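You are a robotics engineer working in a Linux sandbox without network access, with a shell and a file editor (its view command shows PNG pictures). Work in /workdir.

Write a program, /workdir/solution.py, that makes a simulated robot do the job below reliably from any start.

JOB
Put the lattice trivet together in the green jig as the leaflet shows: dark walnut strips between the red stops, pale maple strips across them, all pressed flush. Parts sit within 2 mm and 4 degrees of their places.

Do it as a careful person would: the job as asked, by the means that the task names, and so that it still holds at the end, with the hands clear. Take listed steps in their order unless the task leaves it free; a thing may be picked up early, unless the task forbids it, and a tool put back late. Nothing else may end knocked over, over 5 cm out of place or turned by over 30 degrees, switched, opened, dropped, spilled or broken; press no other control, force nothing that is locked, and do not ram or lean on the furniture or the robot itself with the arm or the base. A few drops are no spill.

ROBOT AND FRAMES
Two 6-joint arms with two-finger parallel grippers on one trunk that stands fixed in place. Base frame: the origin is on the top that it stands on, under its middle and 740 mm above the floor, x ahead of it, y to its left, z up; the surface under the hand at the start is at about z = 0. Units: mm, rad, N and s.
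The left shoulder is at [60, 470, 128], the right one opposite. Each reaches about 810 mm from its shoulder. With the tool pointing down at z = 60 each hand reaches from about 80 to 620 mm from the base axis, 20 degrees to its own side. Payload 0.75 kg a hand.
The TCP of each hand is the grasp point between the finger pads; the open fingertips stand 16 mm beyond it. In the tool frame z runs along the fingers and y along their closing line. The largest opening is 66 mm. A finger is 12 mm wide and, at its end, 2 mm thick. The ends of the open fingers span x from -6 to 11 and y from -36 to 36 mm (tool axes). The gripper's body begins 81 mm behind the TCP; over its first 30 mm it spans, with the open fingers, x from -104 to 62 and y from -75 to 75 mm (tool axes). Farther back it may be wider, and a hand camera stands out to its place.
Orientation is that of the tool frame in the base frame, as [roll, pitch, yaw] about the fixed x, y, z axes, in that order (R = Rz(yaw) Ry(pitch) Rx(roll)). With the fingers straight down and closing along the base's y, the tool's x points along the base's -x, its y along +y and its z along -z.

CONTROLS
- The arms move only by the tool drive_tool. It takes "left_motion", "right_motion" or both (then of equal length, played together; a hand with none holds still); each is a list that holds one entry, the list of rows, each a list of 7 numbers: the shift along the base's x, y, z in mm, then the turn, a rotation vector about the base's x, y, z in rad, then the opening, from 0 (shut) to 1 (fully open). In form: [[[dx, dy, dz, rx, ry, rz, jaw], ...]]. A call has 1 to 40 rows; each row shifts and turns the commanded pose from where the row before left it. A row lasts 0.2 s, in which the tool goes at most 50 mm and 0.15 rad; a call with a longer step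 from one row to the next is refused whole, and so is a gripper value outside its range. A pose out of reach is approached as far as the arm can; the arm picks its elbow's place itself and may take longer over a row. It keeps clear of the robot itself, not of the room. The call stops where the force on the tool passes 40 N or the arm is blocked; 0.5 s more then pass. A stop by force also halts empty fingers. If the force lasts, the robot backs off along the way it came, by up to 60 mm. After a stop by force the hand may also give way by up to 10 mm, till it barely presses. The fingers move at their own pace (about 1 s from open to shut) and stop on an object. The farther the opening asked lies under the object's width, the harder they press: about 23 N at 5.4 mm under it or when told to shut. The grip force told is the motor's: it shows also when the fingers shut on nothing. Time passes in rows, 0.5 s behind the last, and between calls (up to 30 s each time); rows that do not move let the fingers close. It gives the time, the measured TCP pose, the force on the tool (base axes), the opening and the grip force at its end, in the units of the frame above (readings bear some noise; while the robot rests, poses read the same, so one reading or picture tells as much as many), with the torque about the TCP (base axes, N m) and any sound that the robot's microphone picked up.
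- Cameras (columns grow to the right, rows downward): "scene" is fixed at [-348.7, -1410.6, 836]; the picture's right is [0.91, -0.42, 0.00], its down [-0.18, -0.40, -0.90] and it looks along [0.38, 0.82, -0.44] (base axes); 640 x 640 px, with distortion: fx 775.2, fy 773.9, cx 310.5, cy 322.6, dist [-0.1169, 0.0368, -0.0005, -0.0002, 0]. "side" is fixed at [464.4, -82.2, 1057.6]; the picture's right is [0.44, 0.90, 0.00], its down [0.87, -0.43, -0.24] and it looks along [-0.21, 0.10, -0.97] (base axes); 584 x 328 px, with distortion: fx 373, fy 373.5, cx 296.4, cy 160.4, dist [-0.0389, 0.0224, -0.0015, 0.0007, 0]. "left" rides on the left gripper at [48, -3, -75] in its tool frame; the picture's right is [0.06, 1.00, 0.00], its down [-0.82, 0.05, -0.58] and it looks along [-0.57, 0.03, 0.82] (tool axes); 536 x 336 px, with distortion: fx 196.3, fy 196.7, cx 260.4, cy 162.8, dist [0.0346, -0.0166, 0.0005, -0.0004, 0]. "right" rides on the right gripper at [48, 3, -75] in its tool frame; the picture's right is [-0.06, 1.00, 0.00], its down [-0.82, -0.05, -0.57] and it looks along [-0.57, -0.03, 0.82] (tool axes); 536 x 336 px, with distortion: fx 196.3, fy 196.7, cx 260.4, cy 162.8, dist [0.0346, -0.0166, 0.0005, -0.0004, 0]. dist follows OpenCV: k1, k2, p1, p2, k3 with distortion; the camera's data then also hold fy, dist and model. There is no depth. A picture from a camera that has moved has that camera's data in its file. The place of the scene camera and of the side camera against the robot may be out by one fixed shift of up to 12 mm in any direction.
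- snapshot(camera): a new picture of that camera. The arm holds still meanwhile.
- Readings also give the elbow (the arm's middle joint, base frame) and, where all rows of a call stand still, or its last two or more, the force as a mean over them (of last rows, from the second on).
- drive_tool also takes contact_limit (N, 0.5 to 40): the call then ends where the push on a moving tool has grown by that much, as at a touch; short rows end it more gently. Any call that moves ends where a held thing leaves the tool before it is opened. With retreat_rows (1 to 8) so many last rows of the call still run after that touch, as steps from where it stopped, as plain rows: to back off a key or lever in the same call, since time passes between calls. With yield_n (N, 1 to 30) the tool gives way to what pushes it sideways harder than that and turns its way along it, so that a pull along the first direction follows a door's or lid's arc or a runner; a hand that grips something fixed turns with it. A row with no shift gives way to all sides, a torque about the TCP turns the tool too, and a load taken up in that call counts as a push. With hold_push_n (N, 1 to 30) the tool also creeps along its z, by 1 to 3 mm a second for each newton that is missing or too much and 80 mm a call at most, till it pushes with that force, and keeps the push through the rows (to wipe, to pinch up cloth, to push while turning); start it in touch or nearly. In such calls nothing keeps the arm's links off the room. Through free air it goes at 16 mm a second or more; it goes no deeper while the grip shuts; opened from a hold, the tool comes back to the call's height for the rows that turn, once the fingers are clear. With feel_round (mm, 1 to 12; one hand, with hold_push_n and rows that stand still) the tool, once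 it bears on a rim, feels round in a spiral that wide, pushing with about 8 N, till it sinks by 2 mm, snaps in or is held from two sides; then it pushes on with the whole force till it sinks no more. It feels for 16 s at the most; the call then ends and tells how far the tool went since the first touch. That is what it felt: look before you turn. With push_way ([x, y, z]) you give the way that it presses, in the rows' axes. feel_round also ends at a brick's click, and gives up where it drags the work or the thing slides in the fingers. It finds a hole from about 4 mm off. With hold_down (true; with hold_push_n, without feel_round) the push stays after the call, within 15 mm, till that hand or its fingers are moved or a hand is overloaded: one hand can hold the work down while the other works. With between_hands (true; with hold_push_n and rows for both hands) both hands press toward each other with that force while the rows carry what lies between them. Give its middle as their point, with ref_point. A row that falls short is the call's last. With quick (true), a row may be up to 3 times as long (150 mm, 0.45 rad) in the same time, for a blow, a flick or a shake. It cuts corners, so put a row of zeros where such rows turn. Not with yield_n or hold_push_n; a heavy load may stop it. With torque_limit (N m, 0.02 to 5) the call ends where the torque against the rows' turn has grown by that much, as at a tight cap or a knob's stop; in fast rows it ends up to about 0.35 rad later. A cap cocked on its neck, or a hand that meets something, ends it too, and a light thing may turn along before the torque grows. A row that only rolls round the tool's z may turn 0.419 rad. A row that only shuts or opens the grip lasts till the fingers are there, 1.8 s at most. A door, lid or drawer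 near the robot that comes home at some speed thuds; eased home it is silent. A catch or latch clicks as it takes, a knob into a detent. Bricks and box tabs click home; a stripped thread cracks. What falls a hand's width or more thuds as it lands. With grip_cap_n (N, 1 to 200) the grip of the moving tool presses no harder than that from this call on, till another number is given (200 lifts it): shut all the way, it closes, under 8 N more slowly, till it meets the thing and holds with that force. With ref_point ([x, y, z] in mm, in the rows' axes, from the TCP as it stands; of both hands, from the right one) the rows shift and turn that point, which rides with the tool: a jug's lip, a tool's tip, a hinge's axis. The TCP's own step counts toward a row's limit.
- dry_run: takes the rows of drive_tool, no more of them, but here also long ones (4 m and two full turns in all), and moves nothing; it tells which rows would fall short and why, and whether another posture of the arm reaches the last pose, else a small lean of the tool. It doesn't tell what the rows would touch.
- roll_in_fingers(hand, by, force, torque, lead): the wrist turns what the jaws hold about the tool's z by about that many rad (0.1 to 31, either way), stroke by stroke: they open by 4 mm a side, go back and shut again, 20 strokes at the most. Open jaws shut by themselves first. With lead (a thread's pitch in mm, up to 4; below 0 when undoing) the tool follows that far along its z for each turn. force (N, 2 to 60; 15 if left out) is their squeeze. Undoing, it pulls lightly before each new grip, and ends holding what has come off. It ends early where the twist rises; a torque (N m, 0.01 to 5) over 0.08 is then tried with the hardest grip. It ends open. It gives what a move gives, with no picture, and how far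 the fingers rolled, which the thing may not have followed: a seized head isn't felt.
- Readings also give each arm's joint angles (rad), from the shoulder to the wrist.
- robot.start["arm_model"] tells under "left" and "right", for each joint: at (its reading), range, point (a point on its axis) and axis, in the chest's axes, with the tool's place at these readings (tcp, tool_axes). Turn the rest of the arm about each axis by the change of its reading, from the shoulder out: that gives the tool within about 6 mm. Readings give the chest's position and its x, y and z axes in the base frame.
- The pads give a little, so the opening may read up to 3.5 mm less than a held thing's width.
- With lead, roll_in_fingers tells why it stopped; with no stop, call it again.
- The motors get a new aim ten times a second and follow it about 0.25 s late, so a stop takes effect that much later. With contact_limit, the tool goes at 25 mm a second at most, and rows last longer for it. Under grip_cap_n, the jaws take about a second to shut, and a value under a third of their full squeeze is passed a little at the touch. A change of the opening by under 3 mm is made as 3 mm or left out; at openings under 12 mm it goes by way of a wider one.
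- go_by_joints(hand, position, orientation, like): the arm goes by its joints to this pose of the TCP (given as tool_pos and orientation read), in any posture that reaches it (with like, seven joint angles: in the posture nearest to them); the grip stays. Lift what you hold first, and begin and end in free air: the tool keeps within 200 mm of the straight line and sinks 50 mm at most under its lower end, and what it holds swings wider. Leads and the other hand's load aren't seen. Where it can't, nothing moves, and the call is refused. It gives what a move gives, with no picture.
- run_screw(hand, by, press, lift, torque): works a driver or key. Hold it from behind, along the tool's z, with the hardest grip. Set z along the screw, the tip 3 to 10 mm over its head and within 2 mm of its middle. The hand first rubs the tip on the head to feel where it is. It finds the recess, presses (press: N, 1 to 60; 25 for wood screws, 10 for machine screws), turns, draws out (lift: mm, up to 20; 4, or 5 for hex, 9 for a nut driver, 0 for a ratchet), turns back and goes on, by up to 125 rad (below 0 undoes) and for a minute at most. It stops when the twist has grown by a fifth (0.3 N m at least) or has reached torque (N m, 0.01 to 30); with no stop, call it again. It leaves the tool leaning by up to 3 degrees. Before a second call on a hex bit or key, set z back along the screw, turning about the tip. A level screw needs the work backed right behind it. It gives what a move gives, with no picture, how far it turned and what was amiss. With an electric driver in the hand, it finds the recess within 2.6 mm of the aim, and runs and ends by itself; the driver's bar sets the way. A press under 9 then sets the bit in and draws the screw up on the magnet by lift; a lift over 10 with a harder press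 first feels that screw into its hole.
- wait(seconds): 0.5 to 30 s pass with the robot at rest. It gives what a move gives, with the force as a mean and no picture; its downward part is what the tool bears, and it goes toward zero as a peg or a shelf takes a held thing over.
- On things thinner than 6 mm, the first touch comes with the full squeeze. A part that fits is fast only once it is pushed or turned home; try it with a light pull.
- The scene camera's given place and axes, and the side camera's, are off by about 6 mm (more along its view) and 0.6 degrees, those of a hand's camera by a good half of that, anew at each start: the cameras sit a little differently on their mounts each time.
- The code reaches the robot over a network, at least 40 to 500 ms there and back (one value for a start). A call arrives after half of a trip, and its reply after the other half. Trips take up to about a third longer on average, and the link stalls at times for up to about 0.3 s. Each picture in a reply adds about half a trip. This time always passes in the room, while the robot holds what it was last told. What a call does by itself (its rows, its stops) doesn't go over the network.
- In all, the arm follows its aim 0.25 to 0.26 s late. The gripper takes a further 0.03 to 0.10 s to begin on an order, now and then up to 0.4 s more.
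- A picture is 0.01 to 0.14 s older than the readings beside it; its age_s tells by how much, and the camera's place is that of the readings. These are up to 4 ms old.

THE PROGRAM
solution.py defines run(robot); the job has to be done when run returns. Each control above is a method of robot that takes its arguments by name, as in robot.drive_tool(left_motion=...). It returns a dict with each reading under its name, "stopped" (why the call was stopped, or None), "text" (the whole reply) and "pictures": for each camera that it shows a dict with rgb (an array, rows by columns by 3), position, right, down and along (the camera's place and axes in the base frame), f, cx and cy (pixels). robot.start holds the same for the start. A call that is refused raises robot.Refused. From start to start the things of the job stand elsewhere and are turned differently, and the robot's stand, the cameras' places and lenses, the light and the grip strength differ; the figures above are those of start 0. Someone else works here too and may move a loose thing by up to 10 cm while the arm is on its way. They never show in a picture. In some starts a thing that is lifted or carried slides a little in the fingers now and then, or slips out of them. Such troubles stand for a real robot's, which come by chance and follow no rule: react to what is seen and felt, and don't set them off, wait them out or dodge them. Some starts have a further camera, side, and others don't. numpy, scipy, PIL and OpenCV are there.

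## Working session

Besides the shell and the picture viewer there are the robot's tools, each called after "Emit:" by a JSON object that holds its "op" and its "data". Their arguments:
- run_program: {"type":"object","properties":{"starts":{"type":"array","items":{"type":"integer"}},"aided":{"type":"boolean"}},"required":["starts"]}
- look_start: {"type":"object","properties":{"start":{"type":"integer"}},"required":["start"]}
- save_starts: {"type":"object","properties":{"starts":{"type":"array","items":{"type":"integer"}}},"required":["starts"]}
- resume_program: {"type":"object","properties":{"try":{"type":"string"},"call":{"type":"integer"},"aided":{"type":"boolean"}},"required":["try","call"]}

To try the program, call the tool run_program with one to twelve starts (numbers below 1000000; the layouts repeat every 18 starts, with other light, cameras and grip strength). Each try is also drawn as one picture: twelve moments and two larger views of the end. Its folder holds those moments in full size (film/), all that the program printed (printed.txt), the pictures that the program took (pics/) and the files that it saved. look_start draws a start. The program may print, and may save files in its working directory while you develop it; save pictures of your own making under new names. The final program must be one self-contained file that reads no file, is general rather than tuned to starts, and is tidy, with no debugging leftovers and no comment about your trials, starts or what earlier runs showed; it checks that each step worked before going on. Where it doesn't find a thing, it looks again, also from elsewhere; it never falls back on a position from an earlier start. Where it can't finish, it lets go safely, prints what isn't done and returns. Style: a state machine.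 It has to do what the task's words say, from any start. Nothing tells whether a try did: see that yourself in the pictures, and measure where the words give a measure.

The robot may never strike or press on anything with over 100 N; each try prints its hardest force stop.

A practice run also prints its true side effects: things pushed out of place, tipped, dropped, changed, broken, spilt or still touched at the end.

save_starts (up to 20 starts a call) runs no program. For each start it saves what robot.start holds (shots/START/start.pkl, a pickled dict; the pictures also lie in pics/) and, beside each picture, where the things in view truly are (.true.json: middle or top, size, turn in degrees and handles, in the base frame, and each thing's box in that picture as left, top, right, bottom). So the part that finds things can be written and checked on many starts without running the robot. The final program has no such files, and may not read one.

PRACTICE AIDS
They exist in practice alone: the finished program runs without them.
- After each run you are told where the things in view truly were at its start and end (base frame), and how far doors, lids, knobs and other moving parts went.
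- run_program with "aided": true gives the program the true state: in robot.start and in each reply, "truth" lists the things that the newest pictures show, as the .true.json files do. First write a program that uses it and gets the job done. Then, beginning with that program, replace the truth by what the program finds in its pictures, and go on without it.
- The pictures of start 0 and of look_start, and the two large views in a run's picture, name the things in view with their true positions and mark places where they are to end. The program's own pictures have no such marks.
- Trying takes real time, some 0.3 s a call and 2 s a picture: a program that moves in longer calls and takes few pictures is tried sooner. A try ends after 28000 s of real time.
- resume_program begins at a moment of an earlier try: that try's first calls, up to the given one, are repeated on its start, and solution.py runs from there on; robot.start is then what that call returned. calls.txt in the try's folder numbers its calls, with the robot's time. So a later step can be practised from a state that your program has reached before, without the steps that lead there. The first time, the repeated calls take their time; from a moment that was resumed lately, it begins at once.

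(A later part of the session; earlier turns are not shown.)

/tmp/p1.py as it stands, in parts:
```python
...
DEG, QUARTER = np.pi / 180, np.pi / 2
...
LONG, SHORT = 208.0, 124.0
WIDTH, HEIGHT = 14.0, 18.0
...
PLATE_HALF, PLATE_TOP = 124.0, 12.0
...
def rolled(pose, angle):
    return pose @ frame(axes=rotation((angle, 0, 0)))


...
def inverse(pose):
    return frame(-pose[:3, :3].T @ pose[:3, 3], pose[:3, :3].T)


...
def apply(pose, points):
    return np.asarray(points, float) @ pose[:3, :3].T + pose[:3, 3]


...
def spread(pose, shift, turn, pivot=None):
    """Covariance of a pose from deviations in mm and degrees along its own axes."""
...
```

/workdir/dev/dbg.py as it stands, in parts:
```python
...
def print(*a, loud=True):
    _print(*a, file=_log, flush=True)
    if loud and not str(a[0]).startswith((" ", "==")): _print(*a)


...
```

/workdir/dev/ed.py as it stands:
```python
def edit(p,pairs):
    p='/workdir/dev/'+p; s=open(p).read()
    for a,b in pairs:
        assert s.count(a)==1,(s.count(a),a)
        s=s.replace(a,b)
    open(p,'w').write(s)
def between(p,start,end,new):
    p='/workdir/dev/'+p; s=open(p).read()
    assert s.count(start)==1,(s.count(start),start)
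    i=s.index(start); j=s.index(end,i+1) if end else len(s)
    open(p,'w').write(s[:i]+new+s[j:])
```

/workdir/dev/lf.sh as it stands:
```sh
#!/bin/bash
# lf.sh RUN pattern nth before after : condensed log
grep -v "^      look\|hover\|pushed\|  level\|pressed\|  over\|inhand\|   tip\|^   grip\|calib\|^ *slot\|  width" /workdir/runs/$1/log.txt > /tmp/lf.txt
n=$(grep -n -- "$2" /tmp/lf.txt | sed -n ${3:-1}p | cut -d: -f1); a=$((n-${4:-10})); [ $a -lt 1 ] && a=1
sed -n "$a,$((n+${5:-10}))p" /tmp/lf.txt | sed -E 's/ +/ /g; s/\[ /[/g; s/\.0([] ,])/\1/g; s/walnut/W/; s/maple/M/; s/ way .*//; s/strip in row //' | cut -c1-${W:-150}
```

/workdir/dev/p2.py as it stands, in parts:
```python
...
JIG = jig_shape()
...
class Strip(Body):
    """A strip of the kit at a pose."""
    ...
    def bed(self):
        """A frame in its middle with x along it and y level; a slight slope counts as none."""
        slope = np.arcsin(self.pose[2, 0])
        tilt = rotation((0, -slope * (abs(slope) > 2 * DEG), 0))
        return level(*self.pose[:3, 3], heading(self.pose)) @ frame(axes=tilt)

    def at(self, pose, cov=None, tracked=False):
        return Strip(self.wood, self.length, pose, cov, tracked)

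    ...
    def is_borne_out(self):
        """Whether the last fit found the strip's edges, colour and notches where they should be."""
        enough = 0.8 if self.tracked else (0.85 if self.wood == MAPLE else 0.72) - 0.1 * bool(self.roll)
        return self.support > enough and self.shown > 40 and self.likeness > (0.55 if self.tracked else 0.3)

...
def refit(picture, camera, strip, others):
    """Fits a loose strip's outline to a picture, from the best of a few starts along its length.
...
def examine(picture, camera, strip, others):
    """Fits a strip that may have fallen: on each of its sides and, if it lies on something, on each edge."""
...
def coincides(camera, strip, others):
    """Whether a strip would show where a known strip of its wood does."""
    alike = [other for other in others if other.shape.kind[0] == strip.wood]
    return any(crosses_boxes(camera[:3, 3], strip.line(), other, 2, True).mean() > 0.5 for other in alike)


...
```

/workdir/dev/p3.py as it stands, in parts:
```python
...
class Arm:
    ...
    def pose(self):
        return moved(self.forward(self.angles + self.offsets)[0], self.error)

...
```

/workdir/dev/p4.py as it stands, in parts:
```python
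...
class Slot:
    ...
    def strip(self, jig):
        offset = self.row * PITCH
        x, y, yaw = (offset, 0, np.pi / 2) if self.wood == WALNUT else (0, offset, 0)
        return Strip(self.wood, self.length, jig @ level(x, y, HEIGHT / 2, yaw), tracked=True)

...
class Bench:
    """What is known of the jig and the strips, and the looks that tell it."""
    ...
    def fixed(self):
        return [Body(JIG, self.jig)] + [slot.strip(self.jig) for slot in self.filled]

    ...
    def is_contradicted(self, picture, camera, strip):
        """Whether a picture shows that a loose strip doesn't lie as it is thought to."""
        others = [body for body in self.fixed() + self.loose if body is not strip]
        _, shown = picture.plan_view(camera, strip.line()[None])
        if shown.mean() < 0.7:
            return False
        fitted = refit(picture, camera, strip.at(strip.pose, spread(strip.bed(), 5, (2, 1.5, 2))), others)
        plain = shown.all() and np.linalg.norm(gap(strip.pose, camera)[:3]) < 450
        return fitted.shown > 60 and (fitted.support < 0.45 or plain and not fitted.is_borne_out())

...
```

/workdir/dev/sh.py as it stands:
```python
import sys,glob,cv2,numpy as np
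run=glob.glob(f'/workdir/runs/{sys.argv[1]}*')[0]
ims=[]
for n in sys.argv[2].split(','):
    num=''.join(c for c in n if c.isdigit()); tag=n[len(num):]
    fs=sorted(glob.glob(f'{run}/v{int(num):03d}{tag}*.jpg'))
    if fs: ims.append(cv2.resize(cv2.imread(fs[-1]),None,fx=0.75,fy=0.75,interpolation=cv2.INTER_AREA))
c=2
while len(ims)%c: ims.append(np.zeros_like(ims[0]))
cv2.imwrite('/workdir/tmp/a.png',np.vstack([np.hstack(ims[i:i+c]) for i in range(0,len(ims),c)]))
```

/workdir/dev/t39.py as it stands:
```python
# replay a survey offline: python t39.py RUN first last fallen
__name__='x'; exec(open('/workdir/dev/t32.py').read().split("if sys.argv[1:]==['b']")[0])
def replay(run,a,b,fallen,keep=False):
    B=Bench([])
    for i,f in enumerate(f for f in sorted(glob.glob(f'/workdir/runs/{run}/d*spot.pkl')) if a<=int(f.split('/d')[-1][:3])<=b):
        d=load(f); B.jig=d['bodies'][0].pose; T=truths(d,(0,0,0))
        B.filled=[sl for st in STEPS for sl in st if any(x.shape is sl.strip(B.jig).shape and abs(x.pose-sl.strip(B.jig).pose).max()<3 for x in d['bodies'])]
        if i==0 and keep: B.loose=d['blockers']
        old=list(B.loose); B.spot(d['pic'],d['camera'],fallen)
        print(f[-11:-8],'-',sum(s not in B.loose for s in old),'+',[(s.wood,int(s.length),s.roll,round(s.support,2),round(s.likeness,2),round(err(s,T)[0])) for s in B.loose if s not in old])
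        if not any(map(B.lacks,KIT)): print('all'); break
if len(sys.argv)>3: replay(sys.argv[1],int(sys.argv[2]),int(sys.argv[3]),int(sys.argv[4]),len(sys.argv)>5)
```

Emit:
{"op": "run_program", "data": {"starts": [207,209,214,215,216,218], "aided": true}}

```text
start 207: the program ran to its end; ended at 887 s after 616 calls; force stops 0; side effects: none; picture: runs/031_start207/film.png
truly, at the start (base frame, mm): long walnut strip middle [359.0, 95.0, 9.0], turned -7.0 degrees; long walnut strip middle [290.0, 196.0, 9.0], turned -3.0 degrees; long walnut strip middle [346.0, 243.0, 9.0], turned 0.0 degrees; short walnut strip middle [335.0, 144.0, 9.0], turned 2.0 degrees; short walnut strip middle [425.0, 294.0, 9.0], turned 16.0 degrees; long maple strip middle [270.0, -217.0, 9.0], turned 0.0 degrees; long maple strip middle [342.0, -317.0, 9.0], turned -3.0 degrees; long maple strip middle [256.0, -397.0, 9.0], turned -4.0 degrees; short maple strip middle [349.0, -275.0, 9.0], turned -1.0 degrees; short maple strip middle [354.0, -471.0, 9.0], turned -167.0 degrees; leaflet middle [580.0, -114.0, 133.0], turned -89.0 degrees; buffing cloth middle [340.0, 465.0, 21.0], its own corners [[351.0, 462.0, 1.0], [363.0, 539.0, 1.0], [267.0, 479.0, 1.0], [305.0, 345.0, 10.0]], 19% lying open
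truly, at the end (base frame, mm): long walnut strip middle [321.0, -70.0, 21.0], turned -90.0 degrees; long walnut strip middle [279.0, -70.0, 21.0], turned -90.0 degrees; long walnut strip middle [363.0, -70.0, 21.0], turned -90.0 degrees; short walnut strip middle [236.0, -70.0, 21.0], turned -90.0 degrees; short walnut strip middle [405.0, -70.0, 21.0], turned -90.0 degrees; long maple strip middle [321.0, -112.0, 21.0], turned 0.0 degrees; long maple strip middle [321.0, -28.0, 21.0], turned 0.0 degrees; long maple strip middle [321.0, -70.0, 21.0], turned 0.0 degrees; short maple strip middle [321.0, -155.0, 21.0], turned 0.0 degrees; short maple strip middle [321.0, 14.0, 21.0], turned -180.0 degrees; buffing cloth middle [340.0, 465.0, 21.0], its own corners [[351.0, 462.0, 1.0], [363.0, 539.0, 1.0], [267.0, 479.0, 1.0], [305.0, 345.0, 10.0]], 19% lying open; tread board middle [196.0, -786.0, 9.0], turned -1.0 degrees
CARRY: test drop
A fallen strip has been tipped over.
The strip no longer lies as it did.
The strip no longer lies as it did.
CARRY: test drop
CARRY: test drop
A fallen strip has been tipped over.
CARRY: test drop
All ten strips lie flush in their places.

start 209: the program ran to its end; ended at 2338 s after 1041 calls; force stops 0; side effects: none; picture: runs/031_start209/film.png
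truly, at the start (base frame, mm): long walnut strip middle [298.0, 96.0, 9.0], turned -173.0 degrees; long walnut strip middle [286.0, 191.0, 9.0], turned 178.0 degrees; long walnut strip middle [363.0, 234.0, 9.0], turned 177.0 degrees; short walnut strip middle [296.0, 146.0, 9.0], turned 4.0 degrees; short walnut strip middle [391.0, 315.0, 9.0], turned 17.0 degrees; long maple strip middle [321.0, -236.0, 9.0], turned 0.0 degrees; long maple strip middle [212.0, -336.0, 9.0], turned 1.0 degrees; long maple strip middle [268.0, -405.0, 9.0], turned -17.0 degrees; short maple strip middle [228.0, -277.0, 9.0], turned 5.0 degrees; short maple strip middle [408.0, -511.0, 9.0], turned 152.0 degrees; leaflet middle [567.0, -61.0, 133.0], turned -89.0 degrees; buffing cloth middle [340.0, 465.0, 21.0], its own corners [[351.0, 462.0, 1.0], [363.0, 539.0, 1.0], [266.0, 479.0, 1.0], [305.0, 345.0, 10.0]], 19% lying open
truly, at the end (base frame, mm): long walnut strip middle [321.0, -70.0, 21.0], turned 90.0 degrees; long walnut strip middle [363.0, -70.0, 21.0], turned 90.0 degrees; long walnut strip middle [279.0, -70.0, 21.0], turned 90.0 degrees; short walnut strip middle [237.0, -70.0, 21.0], turned -90.0 degrees; short walnut strip middle [405.0, -70.0, 21.0], turned -90.0 degrees; long maple strip middle [321.0, -112.0, 21.0], turned 0.0 degrees; long maple strip middle [321.0, -70.0, 21.0], turned 180.0 degrees; long maple strip middle [321.0, -28.0, 21.0], turned 180.0 degrees; short maple strip middle [321.0, 14.0, 21.0], turned 0.0 degrees; short maple strip middle [321.0, -154.0, 21.0], turned 180.0 degrees; buffing cloth middle [340.0, 465.0, 21.0], its own corners [[351.0, 462.0, 1.0], [363.0, 539.0, 1.0], [266.0, 479.0, 1.0], [305.0, 345.0, 10.0]], 19%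 lying open; tread board middle [196.0, -786.0, 9.0], turned 0.0 degrees; cork rubbing block middle [466.0, 810.0, 25.0], turned -70.0 degrees
CARRY: stopped in row 8 (left hand): the held thing left the tool; the commanded pose is now the measured one
CARRY: stopped in row 6 (left hand): the held thing left the tool; the commanded pose is now the measured one
CARRY: test drop
The strip no longer lies as it did.
The strip no longer lies as it did.
The strip no longer lies as it did.
The strip no longer lies as it did.
A fallen strip has been tipped over.
CARRY: stopped in row 8 (left hand): the held thing left the tool; the commanded pose is now the measured one
CARRY: test drop
A fallen strip has been tipped over.
The strip has shifted in the fingers.
The short walnut strip in row +2 is not in its place.
No strip for the next slot is in sight and in reach.
The strip no longer lies as it did.
CARRY: test drop
CARRY: test drop
CARRY: test drop
A fallen strip has been tipped over.
All ten strips lie flush in their places.

start 214: the program ran to its end; ended at 5521 s after 1682 calls; force stops 0; side effects: none; picture: runs/031_start214/film.png
truly, at the start (base frame, mm): long walnut strip middle [317.0, 37.0, 9.0], turned 8.0 degrees; long walnut strip middle [380.0, 133.0, 9.0], turned 3.0 degrees; long walnut strip middle [355.0, 185.0, 9.0], turned -3.0 degrees; short walnut strip middle [292.0, 87.0, 9.0], turned 2.0 degrees; short walnut strip middle [284.0, 255.0, 9.0], turned 15.0 degrees; long maple strip middle [348.0, -288.0, 9.0], turned 1.0 degrees; long maple strip middle [475.0, -381.0, 9.0], turned 2.0 degrees; long maple strip middle [348.0, -434.0, 9.0], turned 11.0 degrees; short maple strip middle [303.0, -336.0, 9.0], turned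 -2.0 degrees; short maple strip middle [486.0, -545.0, 9.0], turned 7.0 degrees; leaflet middle [623.0, -54.0, 133.0], turned -92.0 degrees; buffing cloth middle [390.0, 415.0, 21.0], its own corners [[401.0, 412.0, 1.0], [413.0, 489.0, 1.0], [316.0, 429.0, 1.0], [355.0, 295.0, 10.0]], 19% lying open
truly, at the end (base frame, mm): long walnut strip middle [329.0, -120.0, 21.0], turned 90.0 degrees; long walnut strip middle [413.0, -120.0, 21.0], turned -90.0 degrees; long walnut strip middle [371.0, -120.0, 21.0], turned -90.0 degrees; short walnut strip middle [455.0, -120.0, 21.0], turned -90.0 degrees; short walnut strip middle [287.0, -120.0, 21.0], turned -90.0 degrees; long maple strip middle [371.0, -162.0, 21.0], turned 0.0 degrees; long maple strip middle [371.0, -78.0, 21.0], turned 0.0 degrees; long maple strip middle [371.0, -120.0, 21.0], turned 0.0 degrees; short maple strip middle [371.0, -204.0, 21.0], turned 0.0 degrees; short maple strip middle [371.0, -36.0, 21.0], turned 0.0 degrees; buffing cloth middle [390.0, 415.0, 21.0], its own corners [[401.0, 412.0, 1.0], [413.0, 489.0, 1.0], [316.0, 429.0, 1.0], [355.0, 295.0, 10.0]], 19% lying open; cork rubbing block middle [516.0, 760.0, 25.0], turned -70.0 degrees; tread board middle [246.0, -836.0, 9.0], turned 0.0 degrees
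CARRY: test drop
CARRY: test drop
No strip for the next slot is in sight and in reach.
No strip for the next slot is in sight and in reach.
No strip for the next slot is in sight and in reach.
No strip for the next slot is in sight and in reach.
No strip for the next slot is in sight and in reach.
No strip for the next slot is in sight and in reach.
No strip for the next slot is in sight and in reach.
No strip for the next slot is in sight and in reach.
No strip for the next slot is in sight and in reach.
No strip for the next slot is in sight and in reach.
CARRY: test drop
CARRY: test drop
The short maple strip in row -2 is not in its place.
The short maple strip in row -2 is not in its place.
CARRY: test drop
The short maple strip in row +2 is not in its place.
The short maple strip in row +2 is not in its place.
The strip has shifted in the fingers.
All ten strips lie flush in their places.

start 215: the program ran to its end; ended at 1719 s after 757 calls; force stops 0; side effects: none; picture: runs/031_start215/film.png
truly, at the start (base frame, mm): long walnut strip middle [290.0, 150.0, 9.0], turned -5.0 degrees; long walnut strip middle [261.0, 229.0, 9.0], turned -3.0 degrees; long walnut strip middle [241.0, 275.0, 9.0], turned -6.0 degrees; short walnut strip middle [250.0, 191.0, 9.0], turned -1.0 degrees; short walnut strip middle [173.0, 376.0, 9.0], turned 7.0 degrees; long maple strip middle [250.0, -184.0, 9.0], turned 5.0 degrees; long maple strip middle [223.0, -268.0, 9.0], turned -1.0 degrees; long maple strip middle [268.0, -326.0, 9.0], turned -4.0 degrees; short maple strip middle [224.0, -226.0, 9.0], turned -1.0 degrees; short maple strip middle [295.0, -433.0, 9.0], turned 125.0 degrees; leaflet middle [520.0, -13.0, 133.0], turned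 -86.0 degrees; buffing cloth middle [290.0, 515.0, 21.0], its own corners [[301.0, 512.0, 1.0], [313.0, 589.0, 1.0], [216.0, 529.0, 1.0], [255.0, 395.0, 10.0]], 19% lying open
truly, at the end (base frame, mm): long walnut strip middle [313.0, -20.0, 21.0], turned -90.0 degrees; long walnut strip middle [271.0, -20.0, 21.0], turned -90.0 degrees; long walnut strip middle [229.0, -20.0, 21.0], turned -90.0 degrees; short walnut strip middle [187.0, -20.0, 21.0], turned -90.0 degrees; short walnut strip middle [355.0, -20.0, 21.0], turned 90.0 degrees; long maple strip middle [271.0, -62.0, 21.0], turned 0.0 degrees; long maple strip middle [271.0, 22.0, 21.0], turned -180.0 degrees; long maple strip middle [271.0, -20.0, 21.0], turned 0.0 degrees; short maple strip middle [271.0, -104.0, 21.0], turned 0.0 degrees; short maple strip middle [270.0, 64.0, 21.0], turned -180.0 degrees; buffing cloth middle [290.0, 515.0, 21.0], its own corners [[301.0, 512.0, 1.0], [313.0, 589.0, 1.0], [216.0, 529.0, 1.0], [255.0, 395.0, 10.0]], 19% lying open; tread board middle [146.0, -736.0, 9.0], turned 0.0 degrees
CARRY: test drop
CARRY: test drop
The strip has shifted in the fingers.
CARRY: test drop
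The long walnut strip in row +1 does not go in.
CARRY: test drop
The strip lies on another side than it seemed to.
A fallen strip has been tipped over.
The strip no longer lies as it did.
All ten strips lie flush in their places.

start 216: the program ran to its end; ended at 1908 s after 876 calls; force stops 0; side effects: none; picture: runs/031_start216/film.png
truly, at the start (base frame, mm): long walnut strip middle [330.0, 139.0, 9.0], turned 0.0 degrees; long walnut strip middle [330.0, 232.0, 9.0], turned 5.0 degrees; long walnut strip middle [351.0, 292.0, 9.0], turned -1.0 degrees; short walnut strip middle [324.0, 174.0, 9.0], turned -3.0 degrees; short walnut strip middle [354.0, 354.0, 9.0], turned -9.0 degrees; long maple strip middle [328.0, -174.0, 9.0], turned 1.0 degrees; long maple strip middle [368.0, -265.0, 9.0], turned 5.0 degrees; long maple strip middle [314.0, -329.0, 9.0], turned 2.0 degrees; short maple strip middle [250.0, -223.0, 9.0], turned -180.0 degrees; short maple strip middle [253.0, -429.0, 9.0], turned 129.0 degrees; leaflet middle [616.0, 21.0, 133.0], turned -86.0 degrees; buffing cloth middle [390.0, 515.0, 21.0], its own corners [[401.0, 512.0, 1.0], [413.0, 589.0, 1.0], [316.0, 529.0, 1.0], [355.0, 395.0, 10.0]], 19% lying open
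truly, at the end (base frame, mm): long walnut strip middle [371.0, -19.0, 21.0], turned -90.0 degrees; long walnut strip middle [329.0, -20.0, 21.0], turned -90.0 degrees; long walnut strip middle [413.0, -19.0, 21.0], turned -90.0 degrees; short walnut strip middle [287.0, -20.0, 21.0], turned -90.0 degrees; short walnut strip middle [455.0, -20.0, 21.0], turned -90.0 degrees; long maple strip middle [371.0, 22.0, 21.0], turned -180.0 degrees; long maple strip middle [371.0, -62.0, 21.0], turned 0.0 degrees; long maple strip middle [371.0, -20.0, 21.0], turned 0.0 degrees; short maple strip middle [371.0, -104.0, 21.0], turned -180.0 degrees; short maple strip middle [370.0, 65.0, 21.0], turned 0.0 degrees; buffing cloth middle [390.0, 515.0, 21.0], its own corners [[401.0, 512.0, 1.0], [413.0, 589.0, 1.0], [316.0, 529.0, 1.0], [355.0, 395.0, 10.0]], 19% lying open; tread board middle [246.0, -736.0, 9.0], turned 0.0 degrees
CARRY: test drop
The strip no longer lies as it did.
A fallen strip has been tipped over.
CARRY: test drop
GRIP: something is in the way
The strip no longer lies as it did.
A fallen strip has been tipped over.
The strip no longer lies as it did.
The strip no longer lies as it did.
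The strip no longer lies as it did.
A fallen strip has been tipped over.
CARRY: test drop
The short walnut strip in row -2 is not in its place.
The strip no longer lies as it did.
The strip no longer lies as it did.
The short walnut strip in row -2 is not in its place.
CARRY: test drop
CARRY: test drop
A fallen strip has been tipped over.
All ten strips lie flush in their places.

start 218: the program ran to its end; ended at 1354 s after 781 calls; force stops 0; side effects: none; picture: runs/031_start218/film.png
truly, at the start (base frame, mm): long walnut strip middle [188.0, 138.0, 9.0], turned 10.0 degrees; long walnut strip middle [276.0, 240.0, 9.0], turned -5.0 degrees; long walnut strip middle [226.0, 282.0, 9.0], turned -1.0 degrees; short walnut strip middle [212.0, 198.0, 9.0], turned 1.0 degrees; short walnut strip middle [304.0, 324.0, 9.0], turned 11.0 degrees; long maple strip middle [143.0, -183.0, 9.0], turned -10.0 degrees; long maple strip middle [267.0, -279.0, 9.0], turned 0.0 degrees; long maple strip middle [208.0, -340.0, 9.0], turned 0.0 degrees; short maple strip middle [175.0, -237.0, 9.0], turned -6.0 degrees; short maple strip middle [340.0, -470.0, 9.0], turned -120.0 degrees; leaflet middle [517.0, 42.0, 133.0], turned -86.0 degrees; buffing cloth middle [290.0, 515.0, 21.0], its own corners [[301.0, 512.0, 1.0], [313.0, 589.0, 1.0], [217.0, 529.0, 1.0], [255.0, 395.0, 10.0]], 19% lying open
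truly, at the end (base frame, mm): long walnut strip middle [313.0, -20.0, 21.0], turned -90.0 degrees; long walnut strip middle [271.0, -20.0, 21.0], turned -90.0 degrees; long walnut strip middle [229.0, -20.0, 21.0], turned -90.0 degrees; short walnut strip middle [187.0, -20.0, 21.0], turned -90.0 degrees; short walnut strip middle [355.0, -20.0, 21.0], turned -90.0 degrees; long maple strip middle [271.0, -20.0, 21.0], turned 0.0 degrees; long maple strip middle [271.0, -62.0, 21.0], turned 0.0 degrees; long maple strip middle [271.0, 22.0, 21.0], turned -180.0 degrees; short maple strip middle [271.0, 65.0, 21.0], turned 0.0 degrees; short maple strip middle [271.0, -104.0, 21.0], turned 180.0 degrees; buffing cloth middle [290.0, 515.0, 21.0], its own corners [[301.0, 512.0, 1.0], [313.0, 589.0, 1.0], [217.0, 529.0, 1.0], [255.0, 395.0, 10.0]], 19% lying open; tread board middle [146.0, -736.0, 9.0], turned -1.0 degrees
CARRY: test drop
CARRY: test drop
CARRY: stopped in row 6 (left hand): the held thing left the tool; the commanded pose is now the measured one
A fallen strip has been tipped over.
CARRY: test drop
The strip no longer lies as it did.
The strip no longer lies as it did.
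The strip no longer lies as it did.
CARRY: stopped in row 5 (right hand): the held thing left the tool; the commanded pose is now the measured one
CARRY: stopped in row 7 (right hand): the held thing left the tool; the commanded pose is now the measured one
CARRY: test drop
A fallen strip has been tipped over.
CARRY: test drop
All ten strips lie flush in their places.
```

```bash
cd /workdir; grep -c "SHORT" runs/031_*/log.txt; grep -h "SHORT" runs/031_*/log.txt | cut -c1-200 | head; W=150 dev/lf.sh 031_start214 "TESTDROP" 2 1 42
```

```text
runs/031_start207/log.txt:0
runs/031_start209/log.txt:3
runs/031_start214/log.txt:0
runs/031_start215/log.txt:0
runs/031_start216/log.txt:0
runs/031_start218/log.txt:3
   SHORT []
   SHORT []
   SHORT []
   SHORT []
   SHORT []
   SHORT []
== CARRY t=760.9 pic=76
 TESTDROP 23/40 roll 0
CARRY: test drop
== RECOVER t=770.2 pic=76
 RECOVER right 0 [375.5 4.8 95.1] [2.4 2.8 -3.4]
== PLAN t=773.8 pic=76
== CHECK t=773.8 pic=76
 check long W -1 [-0.9 0.2 -1.9 -0.9 -0. 0.2]
== PLAN t=777.1 pic=77
== SURVEY t=777.1 pic=77
 spot W 124 [379.3 132.5 25.8] -91.3 sup 0.84 125 roll -39 like 0.79 [1, 1] truth 208 [370, 114, 9] -91 tilt 0 [0, 18]
 spot W 208 [377. 110.3 11. ] -92 sup 0.86 200 roll -22 like 0.58 [1, 1] truth 208 [370, 114, 9] -91 tilt 0 [0, 18]
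 spot W 208 [372. 109.4 17.8] 86.8 sup 0.91 213 roll 37 like 0.7 [1, 1] truth 208 [370, 114, 9] -91 tilt 0 [0, 18]
 spot W 124 [369.1 151.9 40. ] 88.2 sup 0.89 146 roll -5 like 0.72 [1, 1] truth 208 [370, 114, 9] -91 tilt 0 [0, 18]
 spot W 208 [370.2 108.3 13.9] 87.3 sup 0.93 214 roll -1 like 0.99 [1, 1] truth 208 [370, 114, 9] -91 tilt 0 [0, 18]
 spot W 124 [295.7 247.7 29.8] 14.5 sup 0.92 126 roll -145 like 0.58 [1, 1] truth 124 [284, 255, 9] 15 tilt 0 [0, 18]
 spot W 124 [290.1 251.5 7.3] 14.3 sup 1 123 roll 0 like 0.55 [1, 1] truth 124 [284, 255, 9] 15 tilt 0 [0, 18]
== PLAN t=1299.7 pic=105
 move right 7.7 long W +0 [370.2 108.3 13.9] 87.3 [371.7 -124.8 21. ] 89.3 [-65.8 0. 13.5] roll 0
== GRIP t=1299.7 pic=105
 grip W 208 [374. 110.9 8.7] 88.1 sup 0.98 182 roll 0 like 0.9 [0, 1] truth 208 [370, 114, 9] -91 tilt 0 [0, 18]
 grip W 208 [375.3 110.2 5.5] 88.1 sup 0.96 198 roll 0 like 0.72 [1, 1] truth 208 [370, 114, 9] -91 tilt 0 [0, 18]
== CARRY t=1329.1 pic=107
 held W 208 [377.8 111.1 72.2] 88.9 sup 0.93 175 roll -1 like 0 [1, 1] truth 208 [371, 116, 72] -90 tilt 0 [62, 81]
== SEAT t=1336.7 pic=108
 held W 208 [370.7 -119.5 33.5] 89.4 sup 0.97 156 roll 1 like 0 [1, 1] truth 208 [370, -115, 34] -90 tilt 1 [25, 44]
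 held W 208 [371.5 -124.9 21.4] 89.2 sup 0.95 145 roll 0 like 0 [0, 1] truth 208 [371, -120, 22] -90 tilt 0 [13, 31]
 down 3 [-0. 0.3 0.1 -0. 0.2 0.6] F [2.9 4. 3.9]
== PRESS t=1347.9 pic=110
== CHECK t=1347.9 pic=110
 check long W +0 [-0.7 0.2 -3. -0.7 0.3 0.9]
 check long W +0 [-0.4 -0.4 -1.7 -0.5 -0. -0.4]
== PLAN t=1355.4 pic=112
No strip for the next slot is in sight and in reach.
== SURVEY t=1355.4 pic=112
 spot M 208 [346.9 -292.2 7.1] 0.5 sup 1 176 roll 0 like 0.96 [1, 1] truth 208 [348, -288, 9] 1 tilt 0 [0, 18]
 spot M 124 [301. -340.4 7.7] -2.1 sup 1 108 roll 0 like 0.96 [1, 1] truth 124 [303, -336, 9] -2 tilt 0 [0, 18]
 spot M 208 [471.2 -387.2 9.7] 0.8 sup 1 176 roll 0 like 0.94 [1, 1] truth 208 [475, -381, 9] 2 tilt 0 [0, 18]
 spot M 208 [345.1 -438.1 7.2] 10.5 sup 1 176 roll 0 like 0.93 [1, 1] truth 208 [348, -434, 9] 11 tilt 0 [0, 18]
 spot M 124 [480.2 -549.6 9.2] 5.8 sup 1 108 roll 0 like 0.95 [1, 1] truth 124 [486, -545, 9] 7 tilt 0 [0, 18]
 spot W 124 [290. 253.2 21.6] 14.7 sup 0.9 137 roll -1 like 0.91 [1, 1] truth 124 [284, 255, 9] 15 tilt 0 [0, 18]
 spot W 208 [363.7 27.3 35.9] -0.5 sup 0.82 202 roll 143 like 0.72 [1, 1] truth 124 [293, 87, 9] 2 tilt 0 [0, 18]
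 spot W 124 [296.5 82.1 6.9] 1.5 sup 0.76 128 roll -1 like 0.52 [1, 1] truth 124 [293, 87, 9] 2 tilt 0 [0, 18]
 spot W 208 [256.7 90.1 12.2] -42.8 sup 0.74 195 roll -11 like 0.65 [1, 1] truth 208 [242, 100, 25] -42 tilt 13 [0, 51]
```

```bash
cd /workdir; W=125 dev/lf.sh 031_start214 "No strip" 1 0 2000 | grep -v "spot M" | head -90 | sed 's/ like / l /; s/ sup / s /; s/truth/T/'
```

```text
No strip for the next slot is in sight and in reach.
== SURVEY t=1355.4 pic=112
 spot W 124 [290. 253.2 21.6] 14.7 s 0.9 137 roll -1 l 0.91 [1, 1] T 124 [284, 255, 9] 15 tilt 0 [0, 18]
 spot W 208 [363.7 27.3 35.9] -0.5 s 0.82 202 roll 143 l 0.72 [1, 1] T 124 [293, 87, 9] 2 tilt 0 [0, 18]
 spot W 124 [296.5 82.1 6.9] 1.5 s 0.76 128 roll -1 l 0.52 [1, 1] T 124 [293, 87, 9] 2 tilt 0 [0, 18]
 spot W 208 [256.7 90.1 12.2] -42.8 s 0.74 195 roll -11 l 0.65 [1, 1] T 208 [242, 100, 25] -42 tilt 13 [0, 51]
 spot W 124 [296.6 247.9 30.1] 13.4 s 0.8 135 roll 20 l 0.9 [1, 1] T 124 [284, 255, 9] 15 tilt 0 [0, 18]
 spot W 124 [289.7 251.6 7.8] 14.4 s 1 124 roll 2 l 0.49 [1, 1] T 124 [284, 255, 9] 15 tilt 0 [0, 18]
== PLAN t=1726 pic=136
No strip for the next slot is in sight and in reach.
== SURVEY t=1726 pic=136
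 spot W 124 [289.5 250.5 5.5] 14.4 s 0.99 132 roll 0 l 0.98 [1, 1] T 124 [284, 255, 9] 15 tilt 0 [0, 18]
 spot W 124 [296.7 82. 6.8] 1.6 s 0.81 128 roll -1 l 0.69 [1, 1] T 124 [293, 87, 9] 2 tilt 0 [0, 18]
 spot W 124 [212.9 112.2 32.9] -45 s 0.83 133 roll -36 l 0.96 [1, 1] T 208 [242, 100, 25] -42 tilt 13 [0, 51]
 spot W 124 [226.7 120.9 24.5] -43 s 0.82 132 roll -133 l 0.68 [1, 1] T 208 [242, 100, 25] -42 tilt 13 [0, 51]
 spot W 208 [246.7 96.5 22.7] -43.1 s 0.83 215 roll -8 l 0.96 [1, 1] T 208 [242, 100, 25] -42 tilt 13 [0, 51]
== PLAN t=2127.7 pic=160
No strip for the next slot is in sight and in reach.
== SURVEY t=2127.7 pic=160
 spot W 124 [289.3 250.4 4.8] 14.2 s 0.98 125 roll 0 l 0.74 [1, 1] T 124 [284, 255, 9] 15 tilt 0 [0, 18]
 spot W 208 [362.1 24.3 33.4] 0.9 s 0.83 208 roll 146 l 0.69 [1, 1] T 124 [293, 87, 9] 2 tilt 0 [0, 18]
 spot W 208 [246.5 96.2 20. ] -43.1 s 0.84 214 roll -8 l 0.83 [1, 1] T 208 [242, 100, 25] -42 tilt 13 [0, 51]
 spot W 124 [225.6 116.4 16.7] -41.6 s 0.84 124 roll 177 l 0.65 [1, 1] T 208 [242, 100, 25] -42 tilt 13 [0, 51]
 spot W 124 [288.3 250.6 17.4] 12.4 s 0.85 142 roll -56 l 0.7 [1, 1] T 124 [284, 255, 9] 15 tilt 0 [0, 18]
 spot W 124 [289. 253.4 9.3] 14.2 s 0.97 125 roll 0 l 0.59 [1, 1] T 124 [284, 255, 9] 15 tilt 0 [0, 18]
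 spot W 124 [288.8 248.2 13.4] 15.7 s 1 123 roll 0 l 0.59 [1, 1] T 124 [284, 255, 9] 15 tilt 0 [0, 18]
 spot W 124 [227.7 117.6 24. ] -42.7 s 0.82 132 roll -128 l 0.69 [1, 1] T 208 [242, 100, 25] -42 tilt 13 [0, 51]
== PLAN t=2513.7 pic=184
No strip for the next slot is in sight and in reach.
== SURVEY t=2513.7 pic=184
 spot W 124 [288.8 251. 7.8] 14.3 s 0.99 125 roll 0 l 0.82 [1, 1] T 124 [284, 255, 9] 15 tilt 0 [0, 18]
 spot W 124 [227.5 119.9 20. ] -43.7 s 0.83 135 roll -134 l 0.74 [1, 1] T 208 [242, 100, 25] -42 tilt 13 [0, 51]
 spot W 208 [370.3 26.2 34.5] 1.2 s 0.81 202 roll 143 l 0.65 [1, 1] T 124 [293, 87, 9] 2 tilt 0 [0, 18]
 spot W 124 [227.8 117.9 21.9] -42.7 s 0.82 132 roll -133 l 0.62 [1, 1] T 208 [242, 100, 25] -42 tilt 13 [0, 51]
== PLAN t=2857 pic=208
No strip for the next slot is in sight and in reach.
== SURVEY t=2857 pic=208
 spot W 124 [290.1 250.8 6.3] 14.5 s 1 120 roll -1 l 0.82 [1, 1] T 124 [284, 255, 9] 15 tilt 0 [0, 18]
 spot W 124 [296.4 87.9 16.2] 0.7 s 0.83 137 roll -4 l 0.86 [1, 1] T 124 [293, 87, 9] 2 tilt 0 [0, 18]
 spot W 208 [368.2 32.5 38.9] 2 s 0.83 206 roll 140 l 0.72 [1, 1] T 124 [293, 87, 9] 2 tilt 0 [0, 18]
 spot W 124 [213.5 116.6 28. ] -45 s 0.87 133 roll -33 l 0.94 [1, 1] T 208 [242, 100, 25] -42 tilt 13 [0, 51]
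== PLAN t=3218.5 pic=232
No strip for the next slot is in sight and in reach.
== SURVEY t=3218.5 pic=232
 spot W 124 [290.7 250.8 7.1] 14.4 s 0.98 125 roll 0 l 0.7 [1, 1] T 124 [284, 255, 9] 15 tilt 0 [0, 18]
 spot W 124 [296.6 82.8 7.8] 1.6 s 0.77 127 roll -1 l 0.46 [1, 1] T 124 [293, 87, 9] 2 tilt 0 [0, 18]
 spot W 208 [246.2 96.4 20.6] -43 s 0.82 214 roll -7 l 0.66 [1, 1] T 208 [242, 100, 25] -42 tilt 13 [0, 51]
 spot W 124 [225.6 116.3 15.6] -41.8 s 0.8 124 roll 179 l 0.58 [1, 1] T 208 [242, 100, 25] -42 tilt 13 [0, 51]
== PLAN t=3589.4 pic=256
No strip for the next slot is in sight and in reach.
== SURVEY t=3589.4 pic=256
 spot W 124 [289.1 251.4 10. ] 14.4 s 0.98 125 roll 0 l 0.68 [1, 1] T 124 [284, 255, 9] 15 tilt 0 [0, 18]
 spot W 124 [227.7 120.2 17.2] -43.3 s 0.82 137 roll -73 l 0.57 [1, 1] T 208 [242, 100, 25] -42 tilt 13 [0, 51]
 spot W 208 [371.8 25.6 33.3] -0.1 s 0.83 208 roll 143 l 0.67 [1, 1] T 124 [293, 87, 9] 2 tilt 0 [0, 18]
 spot W 124 [296.7 82.5 7.3] 0.6 s 0.8 128 roll -1 l 0.68 [1, 1] T 124 [293, 87, 9] 2 tilt 0 [0, 18]
== PLAN t=3947.7 pic=280
 move right 58.4 None [470.1 -549.7 22.8] 5.4 [367.1 -489.8 9. ] -0.7 [-18. 0. 13.5] roll 0
== GRIP t=3963.2 pic=280
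 grip M 124 [476.8 -550.9 14.5] 5.8 s 1 108 roll 0 l 0.88 [1, 1] T 124 [486, -545, 9] 7 tilt 0 [0, 18]
 grip M 124 [478. -550.5 9.2] 5.8 s 1 108 roll 0 l 0.85 [1, 1] T 124 [486, -545, 9] 7 tilt 0 [0, 18]
== CARRY t=3971.8 pic=282
== SET_ASIDE t=3977.4 pic=282
== PLAN t=3985.8 pic=282
No strip for the next slot is in sight and in reach.
== SURVEY t=3985.8 pic=282
 spot W 124 [287.9 251.4 9.6] 14.7 s 0.95 127 roll -1 l 0.63 [1, 1] T 124 [284, 255, 9] 15 tilt 0 [0, 18]
 spot W 124 [228.7 120.1 20.3] -44.1 s 0.81 140 roll -77 l 0.68 [1, 1] T 208 [242, 100, 25] -42 tilt 13 [0, 51]
 spot W 124 [290.4 250.5 7.8] 14.5 s 0.99 120 roll 0 l 0.92 [1, 1] T 124 [284, 255, 9] 15 tilt 0 [0, 18]
 spot W 124 [296.8 82.6 8.4] 1.4 s 0.83 129 roll 0 l 0.75 [1, 1] T 124 [293, 87, 9] 2 tilt 0 [0, 18]
 spot W 208 [246.3 96.3 22.9] -43 s 0.82 220 roll -7 l 0.79 [1, 1] T 208 [242, 100, 25] -42 tilt 13 [0, 51]
 spot W 124 [214. 122.2 21.6] -43.7 s 0.89 134 roll -33 l 0.9 [1, 1] T 208 [242, 100, 25] -42 tilt 13 [0, 51]
== PLAN t=4327.1 pic=306
No strip for the next slot is in sight and in reach.
== SURVEY t=4327.1 pic=306
 spot W 124 [289.7 250.7 5.2] 14.3 s 0.96 125 roll 0 l 0.78 [1, 1] T 124 [284, 255, 9] 15 tilt 0 [0, 18]
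 spot W 208 [366.9 14.8 20.6] -1.4 s 0.84 208 roll 146 l 0.78 [1, 1] T 124 [293, 87, 9] 2 tilt 0 [0, 18]
 spot W 124 [296.8 82.8 8. ] 1.1 s 0.79 128 roll 0 l 0.4 [1, 1] T 124 [293, 87, 9] 2 tilt 0 [0, 18]
 spot W 124 [237.5 109. 53.6] -43.2 s 0.82 137 roll -38 l 0.89 [1, 1] T 208 [242, 100, 25] -42 tilt 13 [0, 51]
 spot W 208 [246.3 96.2 21.8] -42.8 s 0.82 213 roll -7 l 0.77 [1, 1] T 208 [242, 100, 25] -42 tilt 13 [0, 51]
 spot W 208 [246.4 96.5 22.1] -43.1 s 0.81 215 roll -9 l 0.85 [1, 1] T 208 [242, 100, 25] -42 tilt 13 [0, 51]
== PLAN t=4698.6 pic=330
 move right 12.2 long W +1 [246.4 96.5 22.1] 136.9 [413.7 -125.3 21. ] 89.3 [-65.8 0. 13.5] roll 0
== GRIP t=4698.6 pic=330
 grip W 208 [244.8 96.5 24.2] 136.8 s 0.9 196 roll 10 l 0.8 [1, 1] T 208 [242, 100, 25] -42 tilt 13 [0, 51]
 grip W 208 [246.5 96.2 26.8] 136.8 s 0.95 195 roll 9 l 0.82 [1, 1] T 208 [242, 100, 25] -42 tilt 13 [0, 51]
== CARRY t=4724.7 pic=332
 held W 208 [411. -364.5 71.4] 88.5 s 0.96 165 roll -2 l 0 [1, 1] T 208 [416, -360, 73] -90 tilt 3 [59, 87]
== SEAT t=4740.2 pic=333
 held W 208 [413.9 -117.2 37.3] 89.7 s 0.96 160 roll 0 l 0 [1, 1] T 208 [413, -112, 38] -89 tilt 0 [29, 47]
 held W 208 [413.8 -125. 21.5] 89.5 s 0.87 139 roll 0 l 0 [0, 1] T 208 [413, -120, 22] -90 tilt 1 [12, 33]
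```

```bash
cd /workdir; for n in 137 138 139 140 141 142 143 144 145 146 147 148 149 150; do ls runs/031_start214/ | grep "^v$n" | tr '\n' ' '; done; echo; grep -n "spot W 208" runs/031_start214/log.txt | head -0; awk '/look/{n=$2} /spot walnut 208/{print n, $4,$5,$6}' runs/031_start214/log.txt | sed -n 4,14p; python dev/sh.py 031_start214 113spot,115spot,119spot,121spot
```

```text
v137slot3+1.jpg v137spot.jpg v138slot3+1.jpg v138spot.jpg v139slot3+1.jpg v139spot.jpg v140slot3+1.jpg v140spot.jpg v141slot3+1.jpg v141spot.jpg v142slot3+1.jpg v142spot.jpg v143slot3+1.jpg v143spot.jpg v144slot3+1.jpg v144spot.jpg v145slot3+1.jpg v145spot.jpg v146slot3+1.jpg v146spot.jpg v147slot3+1.jpg v147spot.jpg v148slot3+1.jpg v148spot.jpg v149slot3+1.jpg v149spot.jpg v150slot3+1.jpg v150spot.jpg 
14 [320.6 32.2 6.9]
15 [359.3 182.2 8.4]
24 [320.4 32.1 9.1]
49 [277.4 140. 27.5]
81 [377. 110.3 11.
83 [372. 109.4 17.8]
98 [370.2 108.3 13.9]
118 [363.7 27.3 35.9]
121 [256.7 90.1 12.2]
154 [246.7 96.5 22.7]
161 [362.1 24.3 33.4]
```

View /workdir/tmp/a.png

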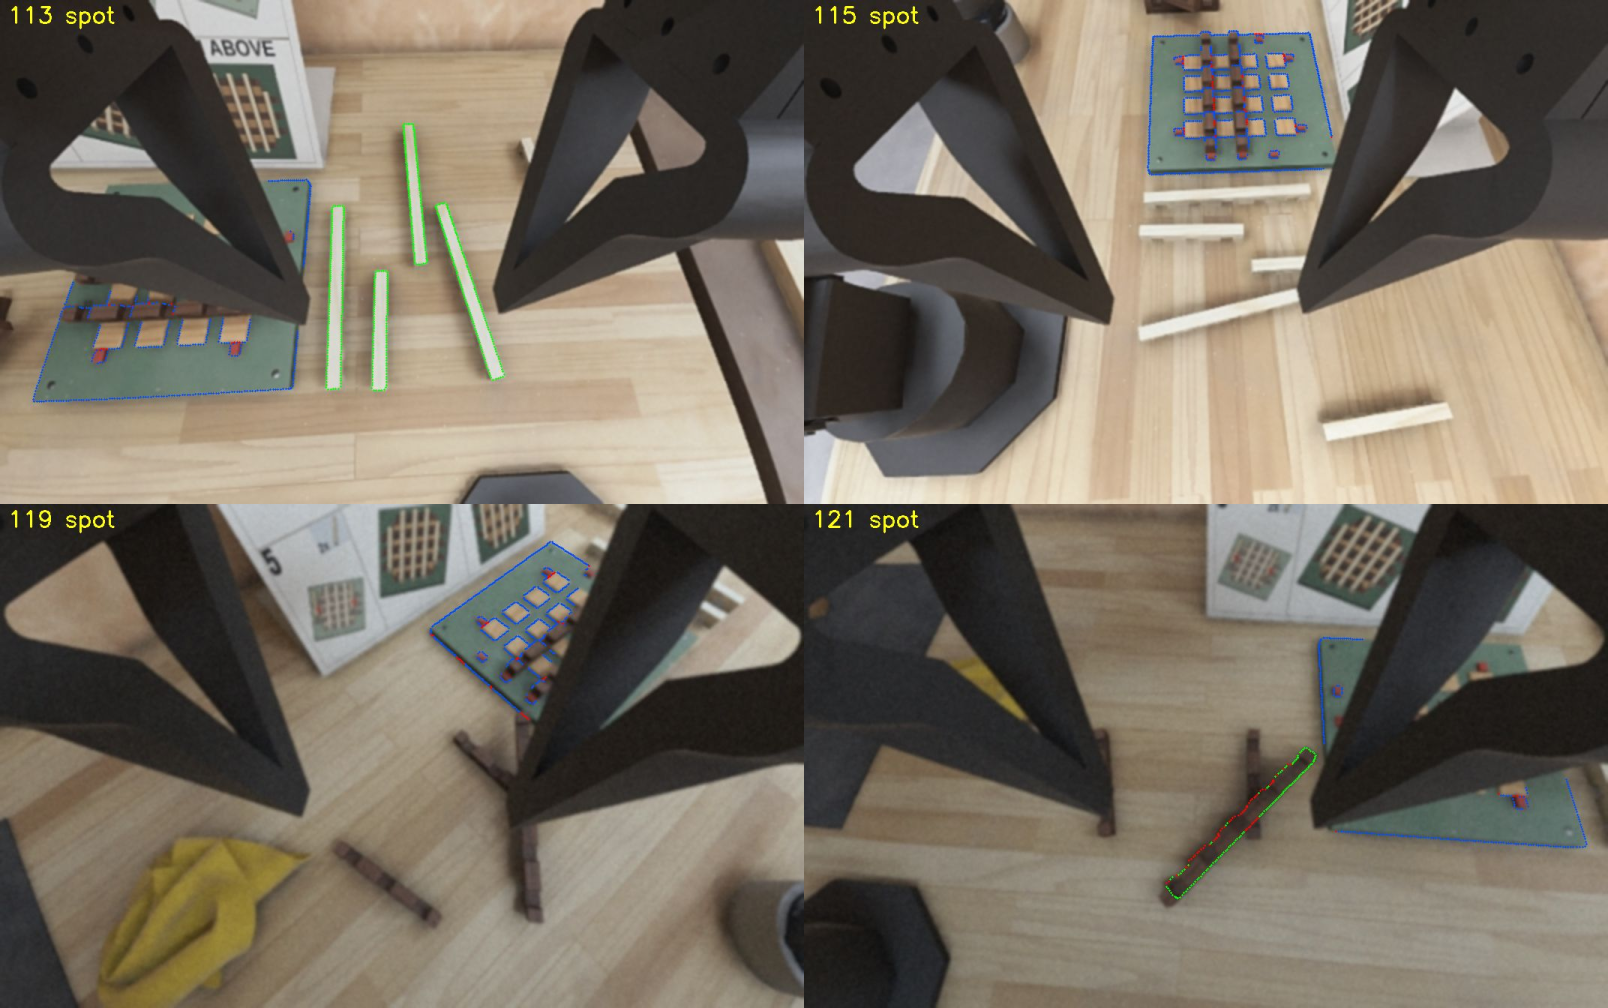

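```bash
cd /workdir; python - <<'EOF'
exec(open('/workdir/dev/ed.py').read())
between('p2.py','def examine(','def coincides(','''def examine(picture, camera, strip, others):
    """Fits a strip that may have fallen: on each of its sides and, over the jig's grooves, on each edge."""
    def trial(bed, roll):
        return refit(picture, camera, strip.at(rolled(bed, roll), spread(bed, (6, 5, 5), (4, 3, 3))), others)

    trials = []
    for quarter in range(4):
        trials.append(trial(strip.bed(), quarter * QUARTER))
        if trials[-1].support < 0.3:
            break
    best = max(trials, key=Strip.merit)
    jig = next(other.pose for other in others if other.shape is JIG)
    if 0.55 < best.support < 0.95 and abs(apply(inverse(jig), best.pose[:3, 3])[:2]).max() < PLATE_HALF - WIDTH:
        trials += [trial(best.bed(), (quarter + 0.5) * QUARTER) for quarter in range(4)]
    return max(trials, key=Strip.merit)


''')
EOF
cat > dev/t49.py <<'EOF'
__name__='x'; import sys; sys.argv=sys.argv[:1]+sys.argv[1:]; A=sys.argv[1:]; sys.argv=sys.argv[:1]
exec(open('/workdir/dev/t39.py').read())
_c=Bench.is_contradicted
def c(self,picture,camera,strip):
    r=_c(self,picture,camera,strip)
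    if r:
        others = [body for body in self.fixed() + self.loose if body is not strip]
        f=refit(picture, camera, strip.at(strip.pose, spread(strip.bed(), 5, (2, 1.5, 2))), others)
        print('    contra',strip.kind,strip.pose[:3,3].round(),round(f.support,2),round(f.likeness,2),f.tracked,f.shown)
    return r
Bench.is_contradicted=c
t0=time.time(); replay(A[0],int(A[1]),int(A[2]),1); print(time.time()-t0)
EOF
export OMP_NUM_THREADS=1; nproc; (python dev/t49.py 031_start214 113 136 > tmp/r1.txt & python dev/t49.py 031_start214 137 160 > tmp/r2.txt; wait); grep -v '^[0-9]* - 0 + \[\]' tmp/r1.txt tmp/r2.txt -h | cut -c1-170
```

```text
1
113 - 0 + [(4, 208, 0, 1.0, 0.96, 5), (4, 124, 0, 1.0, 0.96, 5), (4, 208, 0, 1.0, 0.94, 8), (4, 208, 0, 1.0, 0.93, 4)]
114 - 0 + [(4, 124, 0, 1.0, 0.95, 6)]
116 - 0 + [(3, 124, 0, 0.9, 0.91, 13)]
118 - 0 + [(3, 124, 0, 0.76, 0.52, 6)]
121 - 0 + [(3, 208, 0, 0.74, 0.65, 18)]
    contra (3, 124.0) [290. 253.  22.] 0.99 0.17 False 127
122 - 1 + []
    contra (3, 208.0) [257.  90.  12.] 0.54 0.86 False 165
128 - 1 + []
135 - 0 + [(3, 124, 0, 1.0, 0.49, 5)]
162.90384888648987
137 - 0 + [(3, 124, 0, 0.99, 0.98, 6), (3, 124, 0, 0.81, 0.69, 6)]
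140 - 0 + [(4, 124, 0, 1.0, 0.97, 5), (4, 208, 0, 1.0, 0.97, 5), (4, 208, 0, 1.0, 0.95, 8), (4, 208, 0, 1.0, 0.94, 4)]
141 - 0 + [(4, 124, 0, 1.0, 0.95, 8)]
154 - 0 + [(3, 208, 0, 0.83, 0.96, 7)]
    contra (3, 208.0) [247.  96.  23.] 0.9 0.47 True 188
159 - 1 + []
160.7169873714447
```

```bash
cd /workdir; python - <<'EOF'
exec(open('/workdir/dev/ed.py').read())
edit('p4.py',[('''        return fitted.shown > 60 and (fitted.support < 0.45 or plain and not fitted.is_borne_out())''',
'''        return fitted.shown > 60 and (fitted.support < (0.72 if plain else 0.45) or plain and fitted.likeness < 0.3)''')])
EOF
W=135 dev/lf.sh 031_start214 "short maple strip in row -2 is not" 1 14 32 | sed 's/ like / l /; s/ sup / s /; s/truth/T/' | grep -v "held M"
```

```text
 TESTDROP 21/19 roll 0
CARRY: test drop
== RECOVER t=5243.8 pic=389
 RECOVER right 0 [351.7 -208.8 75.7] [1. -0.5 -3.3]
== PLAN t=5247.5 pic=389
== CHECK t=5247.5 pic=389
 check long M -1 [0. 0. -1.1 0. -0.1 0.1]
 check long M +0 [0.2 0.1 -0.3 0.2 0.1 -0. ]
 check long M +1 [0. -0. -0.3 0. -0. 0.1]
== PLAN t=5249.8 pic=390
== SURVEY t=5249.8 pic=390
 spot M 124 [370.7 -208.8 23.9] -0.9 s 0.95 119 roll 0 l 0.93 [0, 1] T 124 [367, -204, 30] 0 tilt 0 [21, 39]
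== PLAN t=5251.8 pic=391
== PRESS t=5251.8 pic=391
The short M -2 is not in its place.
== PLAN t=5273.6 pic=393
== SURVEY t=5273.6 pic=393
 spot M 124 [370.7 -208.2 23.7] -0.9 s 0.95 119 roll 0 l 0.96 [0, 1] T 124 [368, -203, 30] 0 tilt 0 [21, 39]
== PLAN t=5275.8 pic=394
== PRESS t=5275.8 pic=394
The short M -2 is not in its place.
== PLAN t=5297.5 pic=396
== SURVEY t=5297.5 pic=396
 spot M 124 [370.7 -208.3 23. ] -0.8 s 1 114 roll 0 l 0.96 [0, 1] T 124 [368, -203, 30] 0 tilt 0 [21, 39]
== PLAN t=5299.7 pic=397
 move right 0.5 short M -2 [370.7 -208.3 23. ] -0.8 [370.6 -208.8 21. ] -0.7 [-18. 0. 13.5] roll 0
== GRIP t=5299.7 pic=397
 grip M 124 [368.3 -208.2 26.9] -0.8 s 1 108 roll 0 l 0.96 [1, 1] T 124 [368, -203, 30] 0 tilt 0 [21, 39]
 grip M 124 [367.2 -208.3 28.8] -0.9 s 1 108 roll 0 l 0.8 [1, 1] T 124 [368, -203, 30] 0 tilt 0 [21, 39]
== CARRY t=5307.4 pic=399
== SEAT t=5313 pic=400
 down 4 [0.1 -0.3 -1.5 0. -0.3 -0.4] F [3.4 3. 17.8]
== PRESS t=5327.5 pic=402
== CHECK t=5338.4 pic=403
 check short M -2 [0. -0.2 -0.7 0. -0.1 -0.6]
 check long M +0 [0. 0. -0.1 0. 0.1 0.4]
 check long M +1 None
 check long M -1 [-0. -0. 0. -0. 0.3 0.1]
== PLAN t=5340.4 pic=404
== CHECK t=5340.4 pic=404
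 check long M +1 [0.1 -0.1 -0.6 0.1 0.1 0. ]
== PLAN t=5343.1 pic=405
 move right 3.2 short M +2 [369. -490.3 5.7] -1.3 [372.8 -40.8 21. ] -0.7 [-20.9 0. 13.8] roll 0
== GRIP t=5343.1 pic=405
```

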